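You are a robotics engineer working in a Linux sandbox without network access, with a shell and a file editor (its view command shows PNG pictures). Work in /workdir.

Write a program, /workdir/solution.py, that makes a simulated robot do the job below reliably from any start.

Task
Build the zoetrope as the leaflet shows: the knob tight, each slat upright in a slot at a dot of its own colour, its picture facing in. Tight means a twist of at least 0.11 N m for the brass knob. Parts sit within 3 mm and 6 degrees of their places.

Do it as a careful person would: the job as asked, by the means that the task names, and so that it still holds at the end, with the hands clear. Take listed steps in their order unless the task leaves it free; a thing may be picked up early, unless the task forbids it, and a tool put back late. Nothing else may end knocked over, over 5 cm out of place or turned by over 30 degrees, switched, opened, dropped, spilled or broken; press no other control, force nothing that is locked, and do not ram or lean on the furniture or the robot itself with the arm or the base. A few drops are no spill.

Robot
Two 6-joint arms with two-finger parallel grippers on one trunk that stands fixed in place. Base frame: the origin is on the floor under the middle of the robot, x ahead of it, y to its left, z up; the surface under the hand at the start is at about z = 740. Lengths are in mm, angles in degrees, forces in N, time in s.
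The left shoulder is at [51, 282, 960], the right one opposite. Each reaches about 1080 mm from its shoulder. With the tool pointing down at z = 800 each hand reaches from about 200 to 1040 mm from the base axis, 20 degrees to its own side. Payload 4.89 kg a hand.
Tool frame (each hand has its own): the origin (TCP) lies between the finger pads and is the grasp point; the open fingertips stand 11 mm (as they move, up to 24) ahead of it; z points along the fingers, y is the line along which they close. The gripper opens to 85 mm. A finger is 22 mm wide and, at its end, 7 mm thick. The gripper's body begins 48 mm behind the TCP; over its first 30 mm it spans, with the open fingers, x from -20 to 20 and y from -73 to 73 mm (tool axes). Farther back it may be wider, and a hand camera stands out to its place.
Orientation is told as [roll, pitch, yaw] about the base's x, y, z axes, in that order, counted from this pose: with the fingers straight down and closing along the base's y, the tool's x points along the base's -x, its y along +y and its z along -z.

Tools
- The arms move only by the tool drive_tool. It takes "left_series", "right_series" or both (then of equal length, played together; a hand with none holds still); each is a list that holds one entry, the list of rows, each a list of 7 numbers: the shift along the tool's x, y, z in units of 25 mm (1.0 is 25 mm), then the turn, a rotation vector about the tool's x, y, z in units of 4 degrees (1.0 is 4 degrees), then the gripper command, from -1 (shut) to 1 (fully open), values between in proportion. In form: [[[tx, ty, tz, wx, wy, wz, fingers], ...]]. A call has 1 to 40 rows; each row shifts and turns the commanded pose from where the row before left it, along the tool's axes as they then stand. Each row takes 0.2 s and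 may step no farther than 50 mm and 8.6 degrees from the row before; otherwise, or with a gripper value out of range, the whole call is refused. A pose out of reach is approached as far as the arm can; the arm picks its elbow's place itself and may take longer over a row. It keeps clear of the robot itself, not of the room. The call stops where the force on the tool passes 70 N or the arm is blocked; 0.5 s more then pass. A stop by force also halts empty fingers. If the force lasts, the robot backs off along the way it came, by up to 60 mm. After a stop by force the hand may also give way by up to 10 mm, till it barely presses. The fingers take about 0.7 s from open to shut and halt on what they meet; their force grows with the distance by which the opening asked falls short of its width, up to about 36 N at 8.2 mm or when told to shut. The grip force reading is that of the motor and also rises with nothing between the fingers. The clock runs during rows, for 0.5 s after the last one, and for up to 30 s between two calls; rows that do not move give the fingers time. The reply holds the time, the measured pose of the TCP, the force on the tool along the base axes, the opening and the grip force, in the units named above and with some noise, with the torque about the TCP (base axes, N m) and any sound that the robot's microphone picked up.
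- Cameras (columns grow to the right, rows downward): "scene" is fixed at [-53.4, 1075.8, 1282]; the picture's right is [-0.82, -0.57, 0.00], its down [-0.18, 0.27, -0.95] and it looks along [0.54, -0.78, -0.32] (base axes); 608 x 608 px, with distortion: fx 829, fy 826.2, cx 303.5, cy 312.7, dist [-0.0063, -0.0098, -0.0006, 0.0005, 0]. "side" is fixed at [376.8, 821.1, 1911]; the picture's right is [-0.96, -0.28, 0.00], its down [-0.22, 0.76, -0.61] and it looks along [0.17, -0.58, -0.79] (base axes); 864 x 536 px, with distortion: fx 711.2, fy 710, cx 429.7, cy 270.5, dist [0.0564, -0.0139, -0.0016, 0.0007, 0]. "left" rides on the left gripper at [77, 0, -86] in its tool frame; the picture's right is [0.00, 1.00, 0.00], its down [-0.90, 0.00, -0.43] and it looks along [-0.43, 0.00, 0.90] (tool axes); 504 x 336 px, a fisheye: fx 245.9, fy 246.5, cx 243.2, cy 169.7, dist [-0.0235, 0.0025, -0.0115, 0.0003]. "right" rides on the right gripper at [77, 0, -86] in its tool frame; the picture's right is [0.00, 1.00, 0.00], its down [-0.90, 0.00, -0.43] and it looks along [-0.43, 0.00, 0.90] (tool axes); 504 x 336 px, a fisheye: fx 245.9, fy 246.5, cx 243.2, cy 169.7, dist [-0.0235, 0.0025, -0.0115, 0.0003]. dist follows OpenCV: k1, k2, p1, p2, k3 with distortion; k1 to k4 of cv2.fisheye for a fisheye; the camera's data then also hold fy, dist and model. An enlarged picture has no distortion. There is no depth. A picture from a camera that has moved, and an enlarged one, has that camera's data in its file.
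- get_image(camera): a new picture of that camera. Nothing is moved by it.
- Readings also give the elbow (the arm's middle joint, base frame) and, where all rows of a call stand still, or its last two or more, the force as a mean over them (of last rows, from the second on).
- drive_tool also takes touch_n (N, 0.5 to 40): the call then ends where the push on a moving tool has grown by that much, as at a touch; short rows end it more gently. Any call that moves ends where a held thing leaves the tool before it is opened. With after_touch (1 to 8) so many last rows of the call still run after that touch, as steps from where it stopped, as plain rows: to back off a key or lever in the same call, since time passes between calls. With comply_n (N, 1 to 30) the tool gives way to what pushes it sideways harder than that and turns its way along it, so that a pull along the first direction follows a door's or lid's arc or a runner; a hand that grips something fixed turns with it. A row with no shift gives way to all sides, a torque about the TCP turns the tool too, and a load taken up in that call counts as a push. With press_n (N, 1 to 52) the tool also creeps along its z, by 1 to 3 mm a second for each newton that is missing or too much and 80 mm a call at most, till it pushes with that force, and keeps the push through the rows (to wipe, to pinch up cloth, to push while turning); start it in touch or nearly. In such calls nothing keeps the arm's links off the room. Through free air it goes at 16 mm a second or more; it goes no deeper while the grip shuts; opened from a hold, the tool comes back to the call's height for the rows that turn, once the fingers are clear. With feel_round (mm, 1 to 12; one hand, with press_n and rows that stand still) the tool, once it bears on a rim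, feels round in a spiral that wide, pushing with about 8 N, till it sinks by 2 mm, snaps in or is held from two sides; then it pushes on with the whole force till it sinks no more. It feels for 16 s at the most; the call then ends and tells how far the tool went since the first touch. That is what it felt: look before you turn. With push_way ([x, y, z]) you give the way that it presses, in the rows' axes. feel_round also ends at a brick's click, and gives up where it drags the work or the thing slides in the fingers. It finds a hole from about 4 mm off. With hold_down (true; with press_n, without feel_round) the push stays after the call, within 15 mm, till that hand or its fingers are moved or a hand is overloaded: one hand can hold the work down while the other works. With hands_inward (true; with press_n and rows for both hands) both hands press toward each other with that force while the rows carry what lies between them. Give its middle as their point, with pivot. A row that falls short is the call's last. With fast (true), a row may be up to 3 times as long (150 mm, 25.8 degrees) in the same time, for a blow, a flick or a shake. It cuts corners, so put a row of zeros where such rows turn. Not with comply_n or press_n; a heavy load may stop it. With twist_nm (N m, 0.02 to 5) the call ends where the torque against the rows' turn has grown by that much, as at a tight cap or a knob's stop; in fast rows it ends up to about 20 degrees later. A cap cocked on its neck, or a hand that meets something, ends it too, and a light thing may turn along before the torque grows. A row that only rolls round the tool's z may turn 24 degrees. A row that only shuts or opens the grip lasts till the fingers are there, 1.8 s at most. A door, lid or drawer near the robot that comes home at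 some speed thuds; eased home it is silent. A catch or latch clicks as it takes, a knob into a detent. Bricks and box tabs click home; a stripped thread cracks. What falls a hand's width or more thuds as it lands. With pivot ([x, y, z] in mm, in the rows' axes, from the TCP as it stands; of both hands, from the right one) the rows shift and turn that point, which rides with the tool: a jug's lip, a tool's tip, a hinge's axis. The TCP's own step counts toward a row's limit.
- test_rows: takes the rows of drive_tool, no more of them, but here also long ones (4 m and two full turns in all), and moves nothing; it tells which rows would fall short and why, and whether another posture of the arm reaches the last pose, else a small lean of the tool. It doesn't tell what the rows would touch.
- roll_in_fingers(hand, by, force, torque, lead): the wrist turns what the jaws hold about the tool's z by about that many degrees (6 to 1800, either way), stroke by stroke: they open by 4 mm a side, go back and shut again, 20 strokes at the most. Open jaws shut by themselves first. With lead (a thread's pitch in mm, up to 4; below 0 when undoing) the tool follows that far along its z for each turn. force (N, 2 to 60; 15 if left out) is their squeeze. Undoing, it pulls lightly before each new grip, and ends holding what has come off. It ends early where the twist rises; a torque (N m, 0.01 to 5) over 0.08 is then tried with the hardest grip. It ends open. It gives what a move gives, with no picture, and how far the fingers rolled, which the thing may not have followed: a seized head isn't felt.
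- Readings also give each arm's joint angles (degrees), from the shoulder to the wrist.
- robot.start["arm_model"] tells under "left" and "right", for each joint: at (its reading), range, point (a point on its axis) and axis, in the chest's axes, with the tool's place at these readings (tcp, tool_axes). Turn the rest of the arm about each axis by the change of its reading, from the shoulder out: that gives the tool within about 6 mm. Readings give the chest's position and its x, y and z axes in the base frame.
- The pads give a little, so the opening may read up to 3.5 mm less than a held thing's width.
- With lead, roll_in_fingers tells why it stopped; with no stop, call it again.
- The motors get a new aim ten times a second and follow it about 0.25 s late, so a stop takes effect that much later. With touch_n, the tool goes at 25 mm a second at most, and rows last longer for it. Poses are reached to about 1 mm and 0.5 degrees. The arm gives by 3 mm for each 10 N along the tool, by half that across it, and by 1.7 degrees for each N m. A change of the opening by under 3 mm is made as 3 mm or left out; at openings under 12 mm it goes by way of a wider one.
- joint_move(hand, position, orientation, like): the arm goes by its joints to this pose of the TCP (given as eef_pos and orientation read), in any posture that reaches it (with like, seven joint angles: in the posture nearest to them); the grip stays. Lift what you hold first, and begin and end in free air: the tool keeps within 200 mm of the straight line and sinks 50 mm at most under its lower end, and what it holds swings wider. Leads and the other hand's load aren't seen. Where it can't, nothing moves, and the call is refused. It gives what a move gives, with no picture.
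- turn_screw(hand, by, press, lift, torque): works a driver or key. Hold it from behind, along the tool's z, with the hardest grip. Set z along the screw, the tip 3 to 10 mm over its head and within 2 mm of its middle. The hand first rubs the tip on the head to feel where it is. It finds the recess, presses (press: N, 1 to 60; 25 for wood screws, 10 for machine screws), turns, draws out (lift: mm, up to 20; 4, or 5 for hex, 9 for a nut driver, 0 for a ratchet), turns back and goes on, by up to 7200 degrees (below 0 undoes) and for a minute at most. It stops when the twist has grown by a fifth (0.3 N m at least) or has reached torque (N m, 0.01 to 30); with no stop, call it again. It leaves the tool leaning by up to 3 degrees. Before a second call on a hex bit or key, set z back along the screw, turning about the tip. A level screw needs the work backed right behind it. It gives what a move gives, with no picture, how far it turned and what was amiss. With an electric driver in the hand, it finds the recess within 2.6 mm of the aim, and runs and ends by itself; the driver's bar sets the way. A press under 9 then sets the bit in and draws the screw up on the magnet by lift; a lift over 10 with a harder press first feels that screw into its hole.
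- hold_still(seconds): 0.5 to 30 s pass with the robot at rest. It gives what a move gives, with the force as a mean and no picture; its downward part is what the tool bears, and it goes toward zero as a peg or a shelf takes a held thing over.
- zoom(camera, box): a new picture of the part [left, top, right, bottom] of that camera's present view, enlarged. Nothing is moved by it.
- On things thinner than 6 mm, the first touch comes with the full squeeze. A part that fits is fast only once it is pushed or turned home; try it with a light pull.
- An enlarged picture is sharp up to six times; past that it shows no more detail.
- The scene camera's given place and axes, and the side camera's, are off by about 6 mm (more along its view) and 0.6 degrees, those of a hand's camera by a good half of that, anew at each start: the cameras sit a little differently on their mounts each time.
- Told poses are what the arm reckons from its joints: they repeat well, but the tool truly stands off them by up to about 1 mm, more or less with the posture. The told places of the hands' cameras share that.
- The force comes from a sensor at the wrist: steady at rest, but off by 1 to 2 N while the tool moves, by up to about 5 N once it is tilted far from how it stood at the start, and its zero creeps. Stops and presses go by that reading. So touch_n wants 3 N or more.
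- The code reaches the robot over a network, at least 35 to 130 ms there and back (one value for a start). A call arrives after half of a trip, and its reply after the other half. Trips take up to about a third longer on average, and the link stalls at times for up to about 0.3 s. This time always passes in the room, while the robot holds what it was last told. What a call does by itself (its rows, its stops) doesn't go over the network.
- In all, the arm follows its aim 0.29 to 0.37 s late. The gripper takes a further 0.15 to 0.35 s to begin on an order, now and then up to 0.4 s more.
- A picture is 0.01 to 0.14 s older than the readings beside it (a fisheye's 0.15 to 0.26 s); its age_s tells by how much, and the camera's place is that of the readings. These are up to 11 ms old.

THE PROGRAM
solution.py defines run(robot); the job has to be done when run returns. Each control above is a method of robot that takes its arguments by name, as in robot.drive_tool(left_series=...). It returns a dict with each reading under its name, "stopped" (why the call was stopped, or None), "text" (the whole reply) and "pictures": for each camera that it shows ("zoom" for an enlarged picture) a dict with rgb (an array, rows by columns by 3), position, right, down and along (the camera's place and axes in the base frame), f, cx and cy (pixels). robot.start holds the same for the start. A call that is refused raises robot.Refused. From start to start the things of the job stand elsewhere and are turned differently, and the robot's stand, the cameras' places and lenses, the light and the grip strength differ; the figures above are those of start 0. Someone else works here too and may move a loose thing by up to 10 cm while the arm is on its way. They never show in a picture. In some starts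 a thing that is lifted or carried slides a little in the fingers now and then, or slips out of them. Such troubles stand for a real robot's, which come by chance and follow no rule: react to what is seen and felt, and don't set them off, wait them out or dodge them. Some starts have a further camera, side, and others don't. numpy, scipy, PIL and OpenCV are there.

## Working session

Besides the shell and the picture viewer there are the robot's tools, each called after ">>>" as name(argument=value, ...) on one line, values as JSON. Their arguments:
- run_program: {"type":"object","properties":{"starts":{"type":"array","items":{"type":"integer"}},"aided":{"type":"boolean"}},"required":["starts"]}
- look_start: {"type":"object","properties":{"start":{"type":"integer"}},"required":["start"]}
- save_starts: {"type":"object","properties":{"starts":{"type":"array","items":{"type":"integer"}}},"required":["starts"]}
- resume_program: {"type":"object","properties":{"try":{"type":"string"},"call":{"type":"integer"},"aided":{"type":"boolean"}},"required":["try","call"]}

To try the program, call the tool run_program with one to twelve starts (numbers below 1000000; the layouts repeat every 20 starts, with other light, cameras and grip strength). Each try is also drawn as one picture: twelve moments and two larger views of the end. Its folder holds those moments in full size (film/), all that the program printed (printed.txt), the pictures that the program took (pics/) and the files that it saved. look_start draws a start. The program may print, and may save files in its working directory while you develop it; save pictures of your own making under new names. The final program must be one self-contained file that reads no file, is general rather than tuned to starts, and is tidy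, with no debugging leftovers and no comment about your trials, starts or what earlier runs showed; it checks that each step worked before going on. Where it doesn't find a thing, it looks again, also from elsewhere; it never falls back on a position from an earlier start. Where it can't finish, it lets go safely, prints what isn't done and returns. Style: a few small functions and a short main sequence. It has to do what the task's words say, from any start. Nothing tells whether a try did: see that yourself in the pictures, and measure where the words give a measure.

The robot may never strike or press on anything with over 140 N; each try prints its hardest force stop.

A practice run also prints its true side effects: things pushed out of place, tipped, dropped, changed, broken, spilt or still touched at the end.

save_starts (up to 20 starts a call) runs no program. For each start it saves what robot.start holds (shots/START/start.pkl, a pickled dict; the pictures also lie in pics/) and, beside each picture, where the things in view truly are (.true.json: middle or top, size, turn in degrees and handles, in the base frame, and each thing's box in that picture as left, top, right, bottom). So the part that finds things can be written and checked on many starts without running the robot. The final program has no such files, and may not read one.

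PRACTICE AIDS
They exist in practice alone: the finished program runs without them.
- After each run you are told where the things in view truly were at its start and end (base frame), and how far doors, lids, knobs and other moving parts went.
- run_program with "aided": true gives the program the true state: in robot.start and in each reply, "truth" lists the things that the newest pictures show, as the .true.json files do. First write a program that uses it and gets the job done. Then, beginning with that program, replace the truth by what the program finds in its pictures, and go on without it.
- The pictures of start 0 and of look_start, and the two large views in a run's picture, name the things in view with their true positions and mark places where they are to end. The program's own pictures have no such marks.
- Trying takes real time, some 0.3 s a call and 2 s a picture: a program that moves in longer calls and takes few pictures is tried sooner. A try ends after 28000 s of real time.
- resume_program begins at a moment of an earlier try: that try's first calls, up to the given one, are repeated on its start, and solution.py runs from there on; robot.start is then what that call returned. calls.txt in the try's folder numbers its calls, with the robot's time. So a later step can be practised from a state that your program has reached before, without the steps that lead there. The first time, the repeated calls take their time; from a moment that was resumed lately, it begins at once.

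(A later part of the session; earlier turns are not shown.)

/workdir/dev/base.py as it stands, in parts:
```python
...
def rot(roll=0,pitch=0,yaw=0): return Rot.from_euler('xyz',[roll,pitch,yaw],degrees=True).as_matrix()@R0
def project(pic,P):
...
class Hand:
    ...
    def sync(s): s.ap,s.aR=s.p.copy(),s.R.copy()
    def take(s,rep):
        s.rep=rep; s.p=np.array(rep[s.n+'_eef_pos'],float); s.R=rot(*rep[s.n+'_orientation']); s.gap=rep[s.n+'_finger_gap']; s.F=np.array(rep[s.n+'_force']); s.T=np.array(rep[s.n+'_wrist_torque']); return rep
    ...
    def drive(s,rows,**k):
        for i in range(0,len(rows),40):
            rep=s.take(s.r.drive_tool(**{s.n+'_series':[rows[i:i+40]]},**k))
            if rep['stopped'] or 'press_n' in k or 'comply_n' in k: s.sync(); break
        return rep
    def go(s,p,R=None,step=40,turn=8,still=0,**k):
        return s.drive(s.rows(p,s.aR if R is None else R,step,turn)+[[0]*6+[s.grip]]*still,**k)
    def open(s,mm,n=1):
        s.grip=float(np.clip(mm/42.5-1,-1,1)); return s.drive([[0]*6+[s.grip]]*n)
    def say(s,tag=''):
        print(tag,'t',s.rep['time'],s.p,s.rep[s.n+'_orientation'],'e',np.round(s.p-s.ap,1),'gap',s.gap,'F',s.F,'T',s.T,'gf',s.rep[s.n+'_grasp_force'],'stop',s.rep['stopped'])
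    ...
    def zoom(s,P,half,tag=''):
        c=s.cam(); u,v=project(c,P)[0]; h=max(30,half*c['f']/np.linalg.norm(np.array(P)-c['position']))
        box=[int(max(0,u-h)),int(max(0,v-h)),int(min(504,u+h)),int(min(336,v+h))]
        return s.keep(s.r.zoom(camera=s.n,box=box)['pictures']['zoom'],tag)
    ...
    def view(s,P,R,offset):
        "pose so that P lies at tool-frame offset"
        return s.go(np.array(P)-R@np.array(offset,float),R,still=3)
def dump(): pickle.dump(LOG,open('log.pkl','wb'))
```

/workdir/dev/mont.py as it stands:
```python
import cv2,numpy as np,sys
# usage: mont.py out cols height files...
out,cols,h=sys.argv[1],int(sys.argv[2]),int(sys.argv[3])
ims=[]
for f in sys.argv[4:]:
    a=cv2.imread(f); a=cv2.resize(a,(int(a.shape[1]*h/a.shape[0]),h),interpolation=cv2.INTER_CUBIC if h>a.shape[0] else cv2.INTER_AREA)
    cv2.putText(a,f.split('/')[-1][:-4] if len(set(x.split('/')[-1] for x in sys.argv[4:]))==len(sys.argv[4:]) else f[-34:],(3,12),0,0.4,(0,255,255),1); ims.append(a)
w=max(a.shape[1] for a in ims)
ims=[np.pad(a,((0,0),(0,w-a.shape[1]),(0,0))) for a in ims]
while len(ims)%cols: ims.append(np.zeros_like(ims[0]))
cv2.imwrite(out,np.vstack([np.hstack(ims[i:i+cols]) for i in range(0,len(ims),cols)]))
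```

>>> run_program(starts=[4], aided=true)

```text
start 4: the program crashed; ended at 104 s after 67 calls; force stops 0; side effects: zoetrope leaflet is still touched; picture: runs/005_start4/film.png
truly, at the start (base frame, mm): brass collar middle [381.0, -48.0, 758.0], turned 112.0 degrees; ball bearing middle [475.0, 100.0, 760.0], turned -90.0 degrees; ball bearing middle [475.0, 162.0, 760.0], turned -90.0 degrees; thick nylon washer middle [475.0, 222.0, 760.0], turned -90.0 degrees; black drum disc middle [665.0, -398.0, 772.0], turned 60.0 degrees; red slat middle [705.0, 111.0, 788.0], turned -90.0 degrees; orange slat middle [475.0, -262.0, 788.0], turned -90.0 degrees; yellow slat middle [615.0, 177.0, 788.0], turned -90.0 degrees; green slat middle [475.0, -460.0, 788.0], turned -90.0 degrees; blue slat middle [705.0, 243.0, 788.0], turned -90.0 degrees; purple slat middle [615.0, 45.0, 788.0], turned -90.0 degrees; red slat middle [475.0, -328.0, 788.0], turned -90.0 degrees; orange slat middle [615.0, 243.0, 788.0], turned -90.0 degrees; yellow slat middle [705.0, 177.0, 788.0], turned -90.0 degrees; green slat middle [615.0, 111.0, 788.0], turned -90.0 degrees; blue slat middle [705.0, 45.0, 788.0], turned -90.0 degrees
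truly, at the end (base frame, mm): brass collar middle [381.0, -48.0, 758.0], turned 112.0 degrees; ball bearing middle [475.0, 100.0, 760.0], turned -90.0 degrees; ball bearing middle [475.0, 162.0, 760.0], turned -90.0 degrees; thick nylon washer middle [475.0, 222.0, 760.0], turned -90.0 degrees; black drum disc middle [665.0, -398.0, 772.0], turned 60.0 degrees; red slat middle [705.0, 111.0, 788.0], turned -90.0 degrees; orange slat middle [475.0, -262.0, 788.0], turned -90.0 degrees; yellow slat middle [615.0, 177.0, 788.0], turned -90.0 degrees; green slat middle [475.0, -460.0, 788.0], turned -90.0 degrees; blue slat middle [705.0, 243.0, 788.0], turned -90.0 degrees; purple slat middle [615.0, 45.0, 788.0], turned -90.0 degrees; red slat middle [475.0, -328.0, 788.0], turned -90.0 degrees; orange slat middle [615.0, 243.0, 788.0], turned -90.0 degrees; yellow slat middle [705.0, 177.0, 788.0], turned -90.0 degrees; green slat middle [615.0, 111.0, 788.0], turned -90.0 degrees; blue slat middle [705.0, 45.0, 788.0], turned -90.0 degrees
.6 -0.4 -0.4] T [ 0.05 -0.09 -0.01] gf 0.0 stop None
 t 65.7 [548.7  99.4 875.1] [0.0, 0.0, 0.0] e [-1.3 -0.6  0.1] gap 85.1 F [-0.5  0.4  0.1] T [-0.06 -0.06  0.  ] gf 0.1 stop None
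 t 67.7 [513.3 -10.3 885. ] [0.0, 0.0, 0.0] e [-1.7 -0.3  0. ] gap 85.1 F [-0.1  0.5  0.1] T [-0.06 -0.01 -0.01] gf 0.1 stop None
 t 70.4 [513.2 210.  885.3] [0.0, 0.0, 0.1] e [-1.8  0.   0.3] gap 85.1 F [-0.3 -0.5 -0.3] T [ 0.07 -0.06 -0.01] gf 0.0 stop None
 t 74.0 [473.3  99.1 874.9] [-0.1, -0.2, 80.1] e [-1.7 -0.9 -0.1] gap 85.1 F [-0.2  0.6  0.6] T [-0.09  0.    0.01] gf 0.0 stop None
 t 79.7 [473.5  99.3 874.8] [-0.1, 0.0, -79.8] e [-1.5 -0.7 -0.2] gap 85.1 F [ 0.2 -0.5 -0.3] T [0.06 0.02 0.  ] gf 0.0 stop None
 t 82.3 [474.6  98.8 874.7] [-0.1, 0.0, -135.6] e [-0.4 -1.2 -0.3] gap 85.1 F [-0.4  0.2  0.4] T [-0.06 -0.05 -0.01] gf 0.0 stop None
 t 88.0 [ 475.    98.3 1024.4] [0.4, 0.0, 24.2] e [ 0.  -1.7 -0.6] gap 85.1 F [-0.4 -0.4 -0.4] T [ 0.05 -0.07  0.01] gf 0.1 stop None
 t 90.4 [415.1  71.9 876.5] [0.2, -29.8, 24.3] e [  5.1 -28.1  -1.1] gap 85.1 F [-0.8 -1.   0. ] T [ 0.14 -0.13  0.1 ] gf 0.1 stop None
 t 93.3 [525.2 121.2 881.9] [0.1, 25.1, 24.3] e [-4.7 21.2 -0.9] gap 85.1 F [-0.4  0.5  0.2] T [-0.06 -0.03  0.04] gf 0.0 stop None
 t 95.7 [503.8  34.4 885.4] [30.3, 0.1, 24.1] e [28.8  4.4 -0.8] gap 85.1 F [-1.3 -0.8 -0.4] T [ 0.1  -0.15 -0.09] gf 0.1 stop None
 t 98.8 [445.5 161.8 885.9] [-29.8, 0.0, 24.7] e [-29.5  -8.2  -0.3] gap 85.1 F [0.3 0.5 0.3] T [ 0.    0.03 -0.01] gf 0.1 stop None
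 t 103.4 [ 922.9 -244.8  879.4] [0.1, -0.1, 24.2] e [180.9 153.2  -2.6] gap 85.1 F [-1.5  1.1  1. ] T [-0.1  -0.06 -0.01] gf 0.0 stop None
Traceback (most recent call last):
  File "solution.py", line 77, in run
    R.view(D,rot(*e),o); R.say(); R.zoom(D,100,'disc'); R.zoom(D+[0,0,10],35,'hub'); R.zoom(D+[-75,0,0],35,'slot')
                                  ~~~~~~^^^^^^^^^^^^^^
  File "solution.py", line 55, in zoom
    return s.keep(s.r.zoom(camera=s.n,box=box)['pictures']['zoom'],tag)
                  ~~~~~~~~^^^^^^^^^^^^^^^^^^^^
Refused: -37 is not a number from 0 to 336
```

```bash
cd /workdir; d=$(ls -d runs/* | tail -1); echo $d; ls $d; cut -c1-200 $d/printed.txt | head -24; python3 dev/mont.py pics/m.png 8 240 $(ls $d/pics/*zoom.png)
```

```text
runs/005_start4
calls.txt
film
film.png
pics
printed.txt
solution.py
 t 4.0 [475.2  99.9 875.3] [0.0, 0.0, 0.0] e [ 0.2 -0.1  0.3] gap 85.1 F [ 0.  -0.4  0.2] T [ 0.09 -0.01  0.  ] gf 0.1 stop None
 t 5.8 [550.3 100.  875.2] [0.0, 0.0, 0.0] e [0.3 0.  0.2] gap 85.1 F [-0.7  0.  -0.1] T [ 0.01 -0.08 -0.02] gf 0.1 stop None
 t 7.8 [514.7 -10.5 885.2] [0.0, 0.0, 0.0] e [-0.3 -0.5  0.2] gap 85.1 F [ 0.1  0.5 -0.3] T [-0.05  0.02 -0.01] gf 0.1 stop None
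 t 10.5 [515.  209.5 885.2] [0.0, 0.0, 0.0] e [ 0.  -0.5  0.2] gap 85.1 F [ 0.  -0.4  0.2] T [ 0.06  0.   -0.01] gf 0.0 stop None
 t 14.2 [475.  100.3 875.2] [-0.2, 0.1, 79.9] e [0.  0.3 0.2] gap 85.1 F [0.3 0.4 0.3] T [-0.03  0.05 -0.02] gf 0.1 stop None
 t 19.8 [475.1 100.2 875.4] [-0.2, -0.1, -79.8] e [0.1 0.2 0.4] gap 85.1 F [ 0.2  0.4 -0.2] T [-0.06  0.04 -0.01] gf 0.1 stop None
 t 23.5 [475.3 100.2 875.5] [0.0, 0.1, -159.8] e [0.3 0.2 0.5] gap 85.1 F [ 0.   0.2 -0.1] T [ 0.    0.02 -0.03] gf 0.0 stop None
 t 29.1 [ 474.9  100.2 1024.3] [-0.1, -0.1, 0.1] e [-0.1  0.2 -0.7] gap 85.1 F [ 0.   0.2 -0.4] T [ 0.01 -0.01 -0.01] gf 0.0 stop None
 t 31.6 [409.5 100.  876.6] [-0.1, -29.9, 0.2] e [-0.5  0.  -1. ] gap 85.1 F [ 1.9 -0.3 -0.2] T [0.05 0.24 0.03] gf 0.1 stop None
 t 34.4 [529.9 100.3 882.5] [0.0, 24.9, 0.0] e [-0.   0.3 -0.3] gap 85.1 F [-1.4  0.1  0.2] T [-0.03 -0.19 -0.01] gf 0.0 stop None
 t 36.9 [475.   29.3 885.9] [29.9, -0.1, 0.0] e [ 0.  -0.7 -0.3] gap 85.1 F [0.2 1.3 0.4] T [-0.17  0.03  0.02] gf 0.1 stop None
 t 39.9 [474.7 170.1 885.9] [-30.0, -0.1, -0.2] e [-0.3  0.1 -0.3] gap 85.1 F [ 0.4 -1.  -0.8] T [ 0.08  0.05 -0.05] gf 0.2 stop None
 t 43.4 [ 681.2 -149.6  879.2] [-0.1, 0.0, 0.1] e [-0.8  0.4 -0.8] gap 85.1 F [ 0.   0.5 -0.2] T [-0.04  0.   -0.02] gf 0.0 stop None
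 t 45.3 [ 605.4 -150.2  884.5] [-0.1, 0.0, 0.1] e [ 0.4 -0.2 -0.5] gap 85.1 F [0.7 0.1 0.1] T [-0.01  0.12 -0.02] gf 0.0 stop None
 t 49.0 [ 605.4 -150.3  884.6] [-0.2, -0.1, -79.8] e [ 0.4 -0.3 -0.4] gap 85.1 F [0.4 0.1 0.1] T [-0.01  0.06 -0.02] gf 0.1 stop None
 t 52.8 [ 582.8 -150.3  887.9] [0.1, -30.0, 0.0] e [ 0.3 -0.3 -1.1] gap 85.1 F [ 1.8  0.  -0.5] T [ 0.03  0.22 -0.01] gf 0.1 stop None
 t 55.1 [ 565.1 -150.2  884.2] [0.0, 0.3, 0.0] e [ 0.1 -0.2 -0.8] gap 85.1 F [ 0.1  0.  -0.2] T [ 0.03  0.04 -0.02] gf 0.0 stop None
 t 63.8 [473.7  99.8 874.8] [0.0, 0.0, 0.0] e [-1.3 -0.2 -0.2] gap 85.1 F [-0.6 -0.4 -0.4] T [ 0.05 -0.09 -0.01] gf 0.0 stop None
 t 65.7 [548.7  99.4 875.1] [0.0, 0.0, 0.0] e [-1.3 -0.6  0.1] gap 85.1 F [-0.5  0.4  0.1] T [-0.06 -0.06  0.  ] gf 0.1 stop None
 t 67.7 [513.3 -10.3 885. ] [0.0, 0.0, 0.0] e [-1.7 -0.3  0. ] gap 85.1 F [-0.1  0.5  0.1] T [-0.06 -0.01 -0.01] gf 0.1 stop None
 t 70.4 [513.2 210.  885.3] [0.0, 0.0, 0.1] e [-1.8  0.   0.3] gap 85.1 F [-0.3 -0.5 -0.3] T [ 0.07 -0.06 -0.01] gf 0.0 stop None
 t 74.0 [473.3  99.1 874.9] [-0.1, -0.2, 80.1] e [-1.7 -0.9 -0.1] gap 85.1 F [-0.2  0.6  0.6] T [-0.09  0.    0.01] gf 0.0 stop None
 t 79.7 [473.5  99.3 874.8] [-0.1, 0.0, -79.8] e [-1.5 -0.7 -0.2] gap 85.1 F [ 0.2 -0.5 -0.3] T [0.06 0.02 0.  ] gf 0.0 stop None
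 t 82.3 [474.6  98.8 874.7] [-0.1, 0.0, -135.6] e [-0.4 -1.2 -0.3] gap 85.1 F [-0.4  0.2  0.4] T [-0.06 -0.05 -0.01] gf 0.0 stop None
```

View /workdir/pics/m.png

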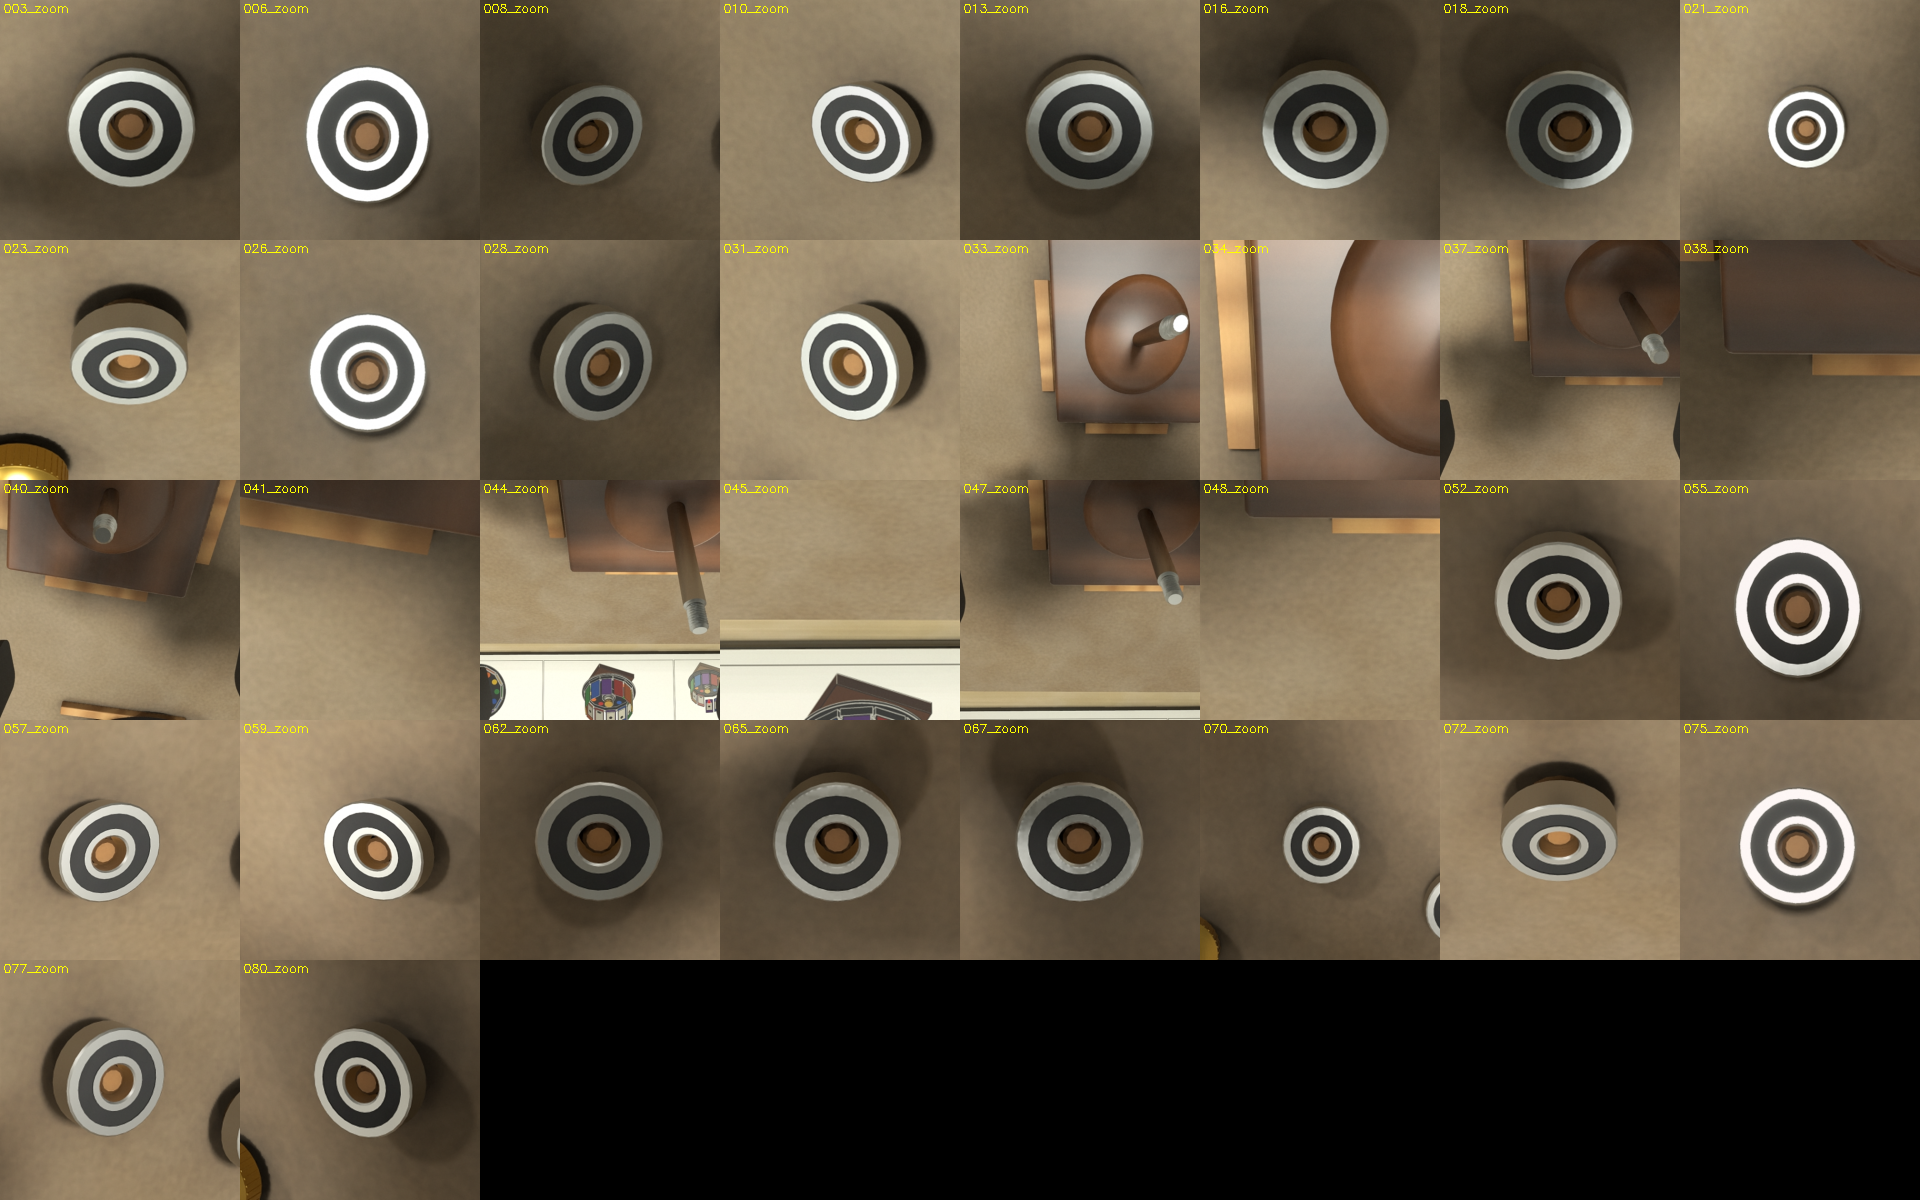

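```bash
cd /workdir
cat > dev/vis.py <<'E'
import numpy as np, cv2, json, glob
from scipy.spatial.transform import Rotation as Rot
from scipy.optimize import least_squares
from scipy.ndimage import map_coordinates
from base import project
def load(f):
    d=json.load(open(f[:-4]+'.json')); d={k:(np.array(v) if isinstance(v,list) else v) for k,v in d.items()}
    d['rgb']=cv2.imread(f)[:,:,::-1].copy(); return d
def rays(pic,uv):
    uv=np.atleast_2d(uv); a=(uv[:,0]-pic['cx'])/pic['f']; b=(uv[:,1]-pic['cy'])/pic.get('fy',pic['f'])
    d=a[:,None]*pic['right']+b[:,None]*pic['down']+pic['along']; return d/np.linalg.norm(d,axis=1)[:,None]
def onplane(pic,uv,z):
    d=rays(pic,uv); return pic['position']+d*((z-pic['position'][2])/d[:,2])[:,None]
def ortho(pic,c,half,res):
    g=np.arange(-half,half+1e-6,res); X,Y=np.meshgrid(g+c[0],g+c[1],indexing='ij')
    uv=project(pic,np.stack([X.ravel(),Y.ravel(),np.full(X.size,c[2])],1)).astype(np.float32).reshape(len(g),len(g),2)
    return cv2.remap(pic['rgb'],uv[...,0],uv[...,1],cv2.INTER_LINEAR),g
def corrected(pic,x):
    A=np.stack([pic['right'],pic['down'],pic['along']],1); B=A@Rot.from_rotvec(np.radians(x[3:6])).as_matrix()
    return dict(pic,position=pic['position']+A@x[:3],right=B[:,0],down=B[:,1],along=B[:,2])
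E
cat > /tmp/c.py <<'E'
import sys; sys.path.insert(0,'dev')
from vis import *
fs=sorted(glob.glob('runs/005_start4/pics/*zoom.png'))
def centre(pic,c):
    im,g=ortho(pic,c,24,0.2); im=np.log(im.astype(np.float32).mean(2)+10)
    k=np.arange(-75,76)*0.2; r=np.hypot(*np.meshgrid(k,k)); T=(((r>12.3)&(r<14))|((r>5.8)&(r<7)))*1.0; T=T/T.sum(); N=((r>7.8)&(r<11.5))*1.0; T-=N/N.sum()
    s=cv2.filter2D(im,-1,T.astype(np.float32)); i,j=np.unravel_index(s.argmax(),s.shape); c=np.array([c[0]+g[i],c[1]+g[j],c[2]])
    a=np.linspace(0,2*np.pi,72,endpoint=False); e=np.stack([np.cos(a),np.sin(a),0*a],1); G=cv2.GaussianBlur(pic['rgb'].astype(np.float32).mean(2),(0,0),1)
    for it in range(2):
        rr=[];cs=[]
        for r0,sg in((11.9,1),(7.4,-1)):
            t=r0+np.arange(-1,1.01,0.02); P=c+e[:,None]*t[None,:,None]; uv=project(pic,P.reshape(-1,3)); pr=map_coordinates(G,uv.T[::-1],order=3).reshape(72,-1)
            d=np.gradient(pr,axis=1)*sg; r=t[d.argmax(1)]; x=np.linalg.lstsq(np.c_[e[:,:2],np.ones(72)],r,rcond=None)[0]; rr.append(x[2]); cs.append(x[:2])
        c[:2]+=np.mean(cs,0)
    return c,rr
for name,ff in(('L',fs[:12]),('R',fs[22:34])):
    pics=[load(f) for f in ff]; obs=[]
    for p in pics:
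        c,rr=centre(p,np.array([475,100,765.])); obs.append(project(p,c)[0]); print(np.round(c,2),np.round(rr,2))
    def res(x,idx):
        o=[]
        for i in idx:
            p=corrected(pics[i],x); o.append((project(p,x[6:])[0]-obs[i])/p['f']*np.linalg.norm(x[6:]-p['position']))
        return np.r_[np.ravel(o)/0.2,x[:3]/3,x[3:6]/0.35]
    for idx in(range(12),[0,1,4,5,7,8,9],[1,2,3,4,5,8],[1,4,5,6,8,9]):
        s=least_squares(res,[0]*6+[475,100,765],args=(idx,)); print(name,np.round(s.x,2),'sd',np.round(np.sqrt(np.diag(np.linalg.inv(s.jac.T@s.jac))),2))
        if len(idx)==12: print(np.round(s.fun[:-6]*0.2,2))
E
python3 /tmp/c.py
```

```text
[476.76 101.23 765.  ] [12.    7.59]
[476.22 101.39 765.  ] [12.    7.62]
[476.75 102.43 765.  ] [12.01  7.59]
[476.17 100.55 765.  ] [12.01  7.6 ]
[473.47 102.66 765.  ] [12.02  7.59]
[476.25  97.57 765.  ] [12.01  7.59]
[472.79  97.56 765.  ] [12.01  7.58]
[476.58 101.34 765.  ] [11.93  7.6 ]
[477.51 101.31 765.  ] [12.09  7.65]
[476.62 101.29 765.  ] [11.92  7.59]
[476.98 101.53 765.  ] [12.05  7.61]
[476.24 101.6  765.  ] [11.95  7.55]
L [-1.4600e+00 -2.3100e+00  9.0000e-01  1.0000e-02  1.0000e-02 -1.4000e-01
  4.7441e+02  9.9810e+01  7.6487e+02] sd [0.31 0.32 0.29 0.08 0.08 0.06 0.09 0.09 0.21]
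[ 0.05  0.04  0.06 -0.08 -0.1  -0.05 -0.03 -0.    0.05 -0.22  0.05 -0.12
 -0.09  0.1   0.08 -0.06 -0.01  0.15 -0.    0.05 -0.05  0.03 -0.    0.17]
L [-1.4200e+00 -2.3800e+00  7.7000e-01  2.0000e-02  1.0000e-02 -8.0000e-02
  4.7433e+02  9.9870e+01  7.6475e+02] sd [0.34 0.37 0.61 0.08 0.09 0.14 0.13 0.13 0.33]
L [-1.1600e+00 -2.4300e+00  1.5100e+00  7.0000e-02 -6.0000e-02 -1.6000e-01
  4.7437e+02  9.9860e+01  7.6431e+02] sd [0.52 0.99 0.74 0.3  0.13 0.07 0.12 0.13 0.58]
L [-1.3700e+00 -2.6600e+00  8.5000e-01 -8.0000e-02 -2.0000e-02 -8.0000e-02
  4.7442e+02  9.9820e+01  7.6479e+02] sd [0.98 1.09 0.63 0.29 0.25 0.21 0.11 0.1  0.33]
[475.82  99.45 765.  ] [12.    7.57]
[475.1   99.42 765.  ] [11.98  7.57]
[475.44 100.59 765.  ] [12.04  7.6 ]
[475.1   98.93 765.  ] [11.95  7.55]
[475.73 100.61 765.  ] [12.    7.57]
[474.18  99.35 765.  ] [12.01  7.57]
[474.05 100.05 765.  ] [12.01  7.57]
[475.21 100.35 765.  ] [11.95  7.56]
[475.83  99.68 765.  ] [12.02  7.58]
[475.67  99.84 765.  ] [11.96  7.58]
[475.77  99.31 765.  ] [12.    7.56]
[475.73 100.13 765.  ] [11.97  7.56]
R [ 1.6900e+00 -1.0000e+00  1.7300e+00 -2.0000e-02 -2.6000e-01 -1.6000e-01
  4.7493e+02  1.0007e+02  7.6455e+02] sd [0.31 0.33 0.29 0.08 0.08 0.06 0.08 0.09 0.21]
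[-0.08 -0.19 -0.   -0.08 -0.02  0.03  0.02  0.03 -0.02  0.02  0.17  0.09
 -0.11  0.02 -0.06 -0.    0.13 -0.02 -0.08  0.2   0.13 -0.02 -0.07 -0.08]
R [ 1.7300e+00 -8.9000e-01  1.1600e+00 -3.0000e-02 -2.6000e-01 -1.6000e-01
  4.7489e+02  1.0012e+02  7.6483e+02] sd [0.35 0.37 0.62 0.08 0.09 0.15 0.12 0.13 0.33]
R [ 1.6300e+00 -1.1000e+00  1.5100e+00 -7.0000e-02 -2.2000e-01 -1.5000e-01
  4.7490e+02  1.0013e+02  7.6471e+02] sd [0.53 1.   0.74 0.3  0.13 0.07 0.12 0.13 0.59]
R [ 7.3000e-01 -6.4000e-01  9.8000e-01  2.0000e-02 -1.0000e-02 -3.0000e-02
  4.7487e+02  1.0007e+02  7.6481e+02] sd [1.   1.1  0.64 0.29 0.26 0.21 0.1  0.1  0.33]
```

```bash
cd /workdir
cat > /tmp/c.py <<'E'
import sys; sys.path.insert(0,'dev')
np=__import__('numpy'); np.set_printoptions(suppress=True,precision=2)
from vis import *
x=np.array([-1.46,-2.31,0.9,0.01,0.01,-0.14])
P={n:corrected(load(f'runs/005_start4/pics/{n:03d}_zoom.png'),x) for n in(33,37,40,44,47)}
k=504/240
obs={33:((1181-960)*k,(323-240)*k),37:((1659-1440)*k,(356-240)*k),40:(105*k,(532-480)*k),44:((700-480)*k,(629-480)*k),47:((1175-960)*k,(599-480)*k)}
s=least_squares(lambda X:np.ravel([project(P[n],X)[0]-obs[n] for n in P]),[600,-130,840]); print(s.x,s.fun)
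def plane(pic,c,u,v,hu,hv,res):
    a=np.arange(-hu,hu,res); b=np.arange(hv,-hv,-res); A,B=np.meshgrid(a,b)
    Q=c+A.reshape(-1,1)*u+B.reshape(-1,1)*v; uv=project(pic,Q).astype(np.float32).reshape(len(b),len(a),2)
    im=cv2.remap(pic['rgb'],uv[...,0],uv[...,1],cv2.INTER_CUBIC)[:,:,::-1].copy()
    for t in range(-int(hv//10)*10,int(hv)+1,10):
        y=int((hv-t)/res); cv2.line(im,(0,y),(25,y),(0,255,0),1); cv2.putText(im,str(t),(27,y+4),0,0.4,(0,255,0))
    for t in range(-int(hu//10)*10,int(hu)+1,10):
        y=int((hu+t)/res); cv2.line(im,(y,0),(y,20),(0,255,0),1)
    return im
c=s.x.copy(); c[2]=800
a=plane(P[44],c,np.array([0,1,0]),np.array([0,0,1]),20,60,0.125)
b=plane(P[33],c*[1,1,0]+[0,0,769],np.array([0,1,0]),np.array([1,0,0]),75,75,0.15625)
cv2.imwrite('pics/m.png',np.hstack([a,b]))
E
python3 /tmp/c.py
```

```text
[ 589.55 -109.6   852.29] [-1.99  4.04  3.89  0.39 -2.91  3.42  1.84  0.01  0.34 -2.52]
```

View /workdir/pics/m.png

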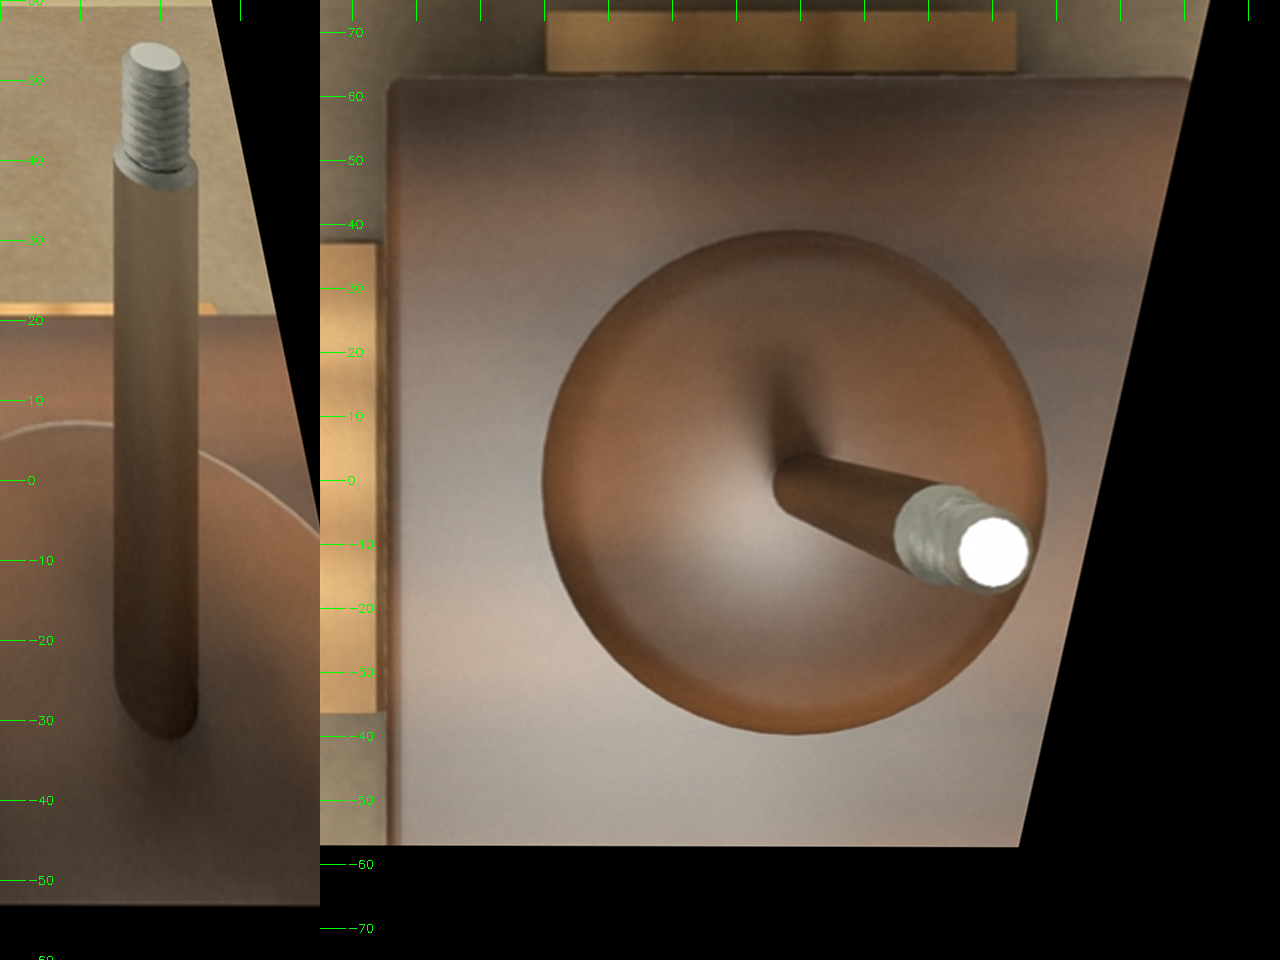

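```bash
cd /workdir
python3 - <<'E'
s=open('dev/base.py').read()
s=s.replace("""            if rep['stopped'] or 'press_n' in k or 'comply_n' in k: s.sync(); break
""","""            if rep['stopped'] or 'press_n' in k or 'comply_n' in k: s.sync(); break
        if np.linalg.norm(s.p-s.ap)>4 or Rot.from_matrix(s.R.T@s.aR).magnitude()>0.03:
            s.say('OFF'); s.sync()
""")
open('dev/base.py','w').write(s)
E
cat dev/base.py > solution.py; cat >> solution.py <<'E'
def run(robot):
    L=Hand(robot,'left'); R=Hand(robot,'right')
    T=robot.start['truth']
    b=np.array(min([t['centre'] for t in T if t['name']=='ball bearing'],key=lambda c:c[1]))+[0,0,5]
    S=b+[115,-210,87]
    D=np.array([t['centre'] for t in T if 'disc' in t['name']][0])
    R.go([500,-500,1080],rot())
    K=b+[85,62,0]
    for e,o in [((0,0,0),(77,0,110)),((0,0,0),(0,0,110)),((0,-45,0),(0,0,170))]:
        L.view(K,rot(*e),o); L.zoom(K,30,'knob')
    s=b+[140,11,25]
    for e,o in [((0,0,0),(0,0,120)),((0,-45,0),(0,0,150)),((0,0,-90),(0,0,100))]:
        L.view(s,rot(*e),o); L.zoom(s,55,'slat')
    L.go([500,450,1080],rot())
    V=[((0,0,0),(75,0,110)),((0,0,0),(40,110,120)),((0,0,100),(0,0,110)),((0,0,-80),(0,0,110)),((0,0,0),(0,0,260)),((0,-30,0),(0,0,130)),((0,25,0),(0,0,130))]
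    for e,o in V:
        R.view(b,rot(*e),o); R.zoom(b,25,'cal')
    for e,o in [((0,0,0),(77,0,110)),((0,0,0),(0,0,110)),((0,0,80),(20,0,110)),((0,-45,0),(0,0,190))]:
        R.view(D,rot(*e),o); R.say(); R.zoom(D,100,'disc'); R.zoom(D+[0,0,10],35,'hub'); R.zoom(D+[-75,0,0],35,'slot')
    R.go([500,-500,1080],rot())
    L.go([600,250,950],rot())
    for g in (85,40,20,8,0):
        L.open(g); L.zoom(L.p+[0,0,-10],45,'fingers')
    for g in (0,10,20,30,42,55):
        L.open(g)
        L.go(b+[0,-80,20]);L.go(b+[0,-80,-5],step=1,touch_n=4); L.say('mat'); L.take(robot.hold_still(seconds=0.5)); L.say('mat2'); L.go(L.p+[0,0,20])
    L.go(L.p+[0,0,120])
    dump()
E
```

```text
(no output)
```

>>> run_program(starts=[4], aided=true)

```text
start 4: the program ran to its end; ended at 126 s after 87 calls; force stops 0; side effects: none; picture: runs/006_start4/film.png
truly, at the start (base frame, mm): brass collar middle [381.0, -48.0, 758.0], turned 112.0 degrees; ball bearing middle [475.0, 100.0, 760.0], turned -90.0 degrees; ball bearing middle [475.0, 162.0, 760.0], turned -90.0 degrees; thick nylon washer middle [475.0, 222.0, 760.0], turned -90.0 degrees; black drum disc middle [665.0, -398.0, 772.0], turned 60.0 degrees; red slat middle [705.0, 111.0, 788.0], turned -90.0 degrees; orange slat middle [475.0, -262.0, 788.0], turned -90.0 degrees; yellow slat middle [615.0, 177.0, 788.0], turned -90.0 degrees; green slat middle [475.0, -460.0, 788.0], turned -90.0 degrees; blue slat middle [705.0, 243.0, 788.0], turned -90.0 degrees; purple slat middle [615.0, 45.0, 788.0], turned -90.0 degrees; red slat middle [475.0, -328.0, 788.0], turned -90.0 degrees; orange slat middle [615.0, 243.0, 788.0], turned -90.0 degrees; yellow slat middle [705.0, 177.0, 788.0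], turned -90.0 degrees; green slat middle [615.0, 111.0, 788.0], turned -90.0 degrees; blue slat middle [705.0, 45.0, 788.0], turned -90.0 degrees
truly, at the end (base frame, mm): brass collar middle [381.0, -48.0, 758.0], turned 112.0 degrees; ball bearing middle [475.0, 100.0, 760.0], turned -90.0 degrees; ball bearing middle [475.0, 162.0, 760.0], turned -90.0 degrees; thick nylon washer middle [475.0, 222.0, 760.0], turned -90.0 degrees; black drum disc middle [665.0, -398.0, 772.0], turned 60.0 degrees; red slat middle [705.0, 111.0, 788.0], turned -90.0 degrees; orange slat middle [475.0, -262.0, 788.0], turned -90.0 degrees; yellow slat middle [615.0, 177.0, 788.0], turned -90.0 degrees; green slat middle [475.0, -460.0, 788.0], turned -90.0 degrees; blue slat middle [705.0, 243.0, 788.0], turned -90.0 degrees; purple slat middle [615.0, 45.0, 788.0], turned -90.0 degrees; red slat middle [475.0, -328.0, 788.0], turned -90.0 degrees; orange slat middle [615.0, 243.0, 788.0], turned -90.0 degrees; yellow slat middle [705.0, 177.0, 788.0], turned -90.0 degrees; green slat middle [615.0, 111.0, 788.0], turned -90.0 degrees; blue slat middle [705.0, 45.0, 788.0], turned -90.0 degrees
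1 stop None
mat t 80.5 [475.3  19.5 772.9] [-0.1, 0.1, 0.1] e [0. 0. 0.] gap 0.0 F [0.2 0.5 0.8] T [-0.06  0.02 -0.01] gf 27.7 stop stopped in row 15 (left hand): the force on the tool changed by as much as was asked; the commanded pose now lies on the row's line, as far along as the tool got
mat2 t 81.6 [475.3  19.5 772.9] [-0.1, 0.2, 0.1] e [0. 0. 0.] gap 0.0 F [-0.2  0.4  0.5] T [-0.03 -0.01  0.  ] gf 28.1 stop None
mat t 88.9 [475.2  20.3 773.2] [-0.1, 0.1, 0.1] e [0. 0. 0.] gap 9.9 F [-0.4  0.2  1.1] T [ 0.   -0.07 -0.02] gf 0.0 stop stopped in row 15 (left hand): the force on the tool changed by as much as was asked; the commanded pose now lies on the row's line, as far along as the tool got
mat2 t 90.0 [475.2  20.3 773.2] [-0.1, 0.1, 0.1] e [0. 0. 0.] gap 9.9 F [-0.4  0.   0.7] T [ 0.03 -0.05 -0.03] gf 0.1 stop None
mat t 97.0 [475.3  19.2 773.1] [-0.1, 0.1, 0.1] e [0. 0. 0.] gap 20.0 F [-0.3  0.3  0.6] T [ 0.02 -0.07 -0.01] gf 0.4 stop stopped in row 16 (left hand): the force on the tool changed by as much as was asked; the commanded pose now lies on the row's line, as far along as the tool got
mat2 t 98.1 [475.3  19.2 773.1] [-0.1, 0.1, 0.1] e [0. 0. 0.] gap 20.0 F [-0.4  0.5  0.4] T [-0.02 -0.05 -0.01] gf 0.1 stop None
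mat t 104.9 [474.5  21.  772.5] [-0.1, 0.1, 0.1] e [0. 0. 0.] gap 30.1 F [-0.4  0.1  0.5] T [-0.01 -0.06 -0.02] gf 0.1 stop stopped in row 15 (left hand): the force on the tool changed by as much as was asked; the commanded pose now lies on the row's line, as far along as the tool got
mat2 t 106.0 [474.5  21.1 772.5] [-0.1, 0.1, 0.1] e [0.  0.1 0. ] gap 30.1 F [-0.4  0.1  0.1] T [ 0.02 -0.05 -0.02] gf 0.1 stop None
mat t 113.1 [474.4  20.  771.1] [-0.1, 0.1, 0.1] e [0. 0. 0.] gap 41.9 F [-0.4  0.3  0.6] T [-0.03 -0.06  0.  ] gf 0.1 stop stopped in row 16 (left hand): the force on the tool changed by as much as was asked; the commanded pose now lies on the row's line, as far along as the tool got
mat2 t 114.2 [474.5  20.  771.1] [-0.1, 0.1, 0.1] e [0.1 0.  0. ] gap 41.9 F [-0.5  0.2  0.6] T [-0.02 -0.07 -0.01] gf 0.0 stop None
mat t 122.2 [475.   19.5 769. ] [-0.1, 0.1, 0.1] e [0. 0. 0.] gap 55.2 F [0.  0.  1.3] T [ 0.07 -0.01 -0.02] gf 0.1 stop stopped in row 20 (left hand): the force on the tool changed by as much as was asked; the commanded pose now lies on the row's line, as far along as the tool got
mat2 t 123.3 [475.   19.5 769. ] [-0.1, 0.1, 0.1] e [0. 0. 0.] gap 55.2 F [-0.1  0.1  0.9] T [ 0.04  0.01 -0.01] gf 0.0 stop None
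```

```bash
cd /workdir; d=$(ls -d runs/* | tail -1); echo $d; ls $d; python3 dev/mont.py pics/m.png 6 320 $(ls $d/pics/*zoom.png | sed -n '1,6p;14,40p')
```

```text
runs/006_start4
calls.txt
film
film.png
log.pkl
pics
printed.txt
solution.py
```

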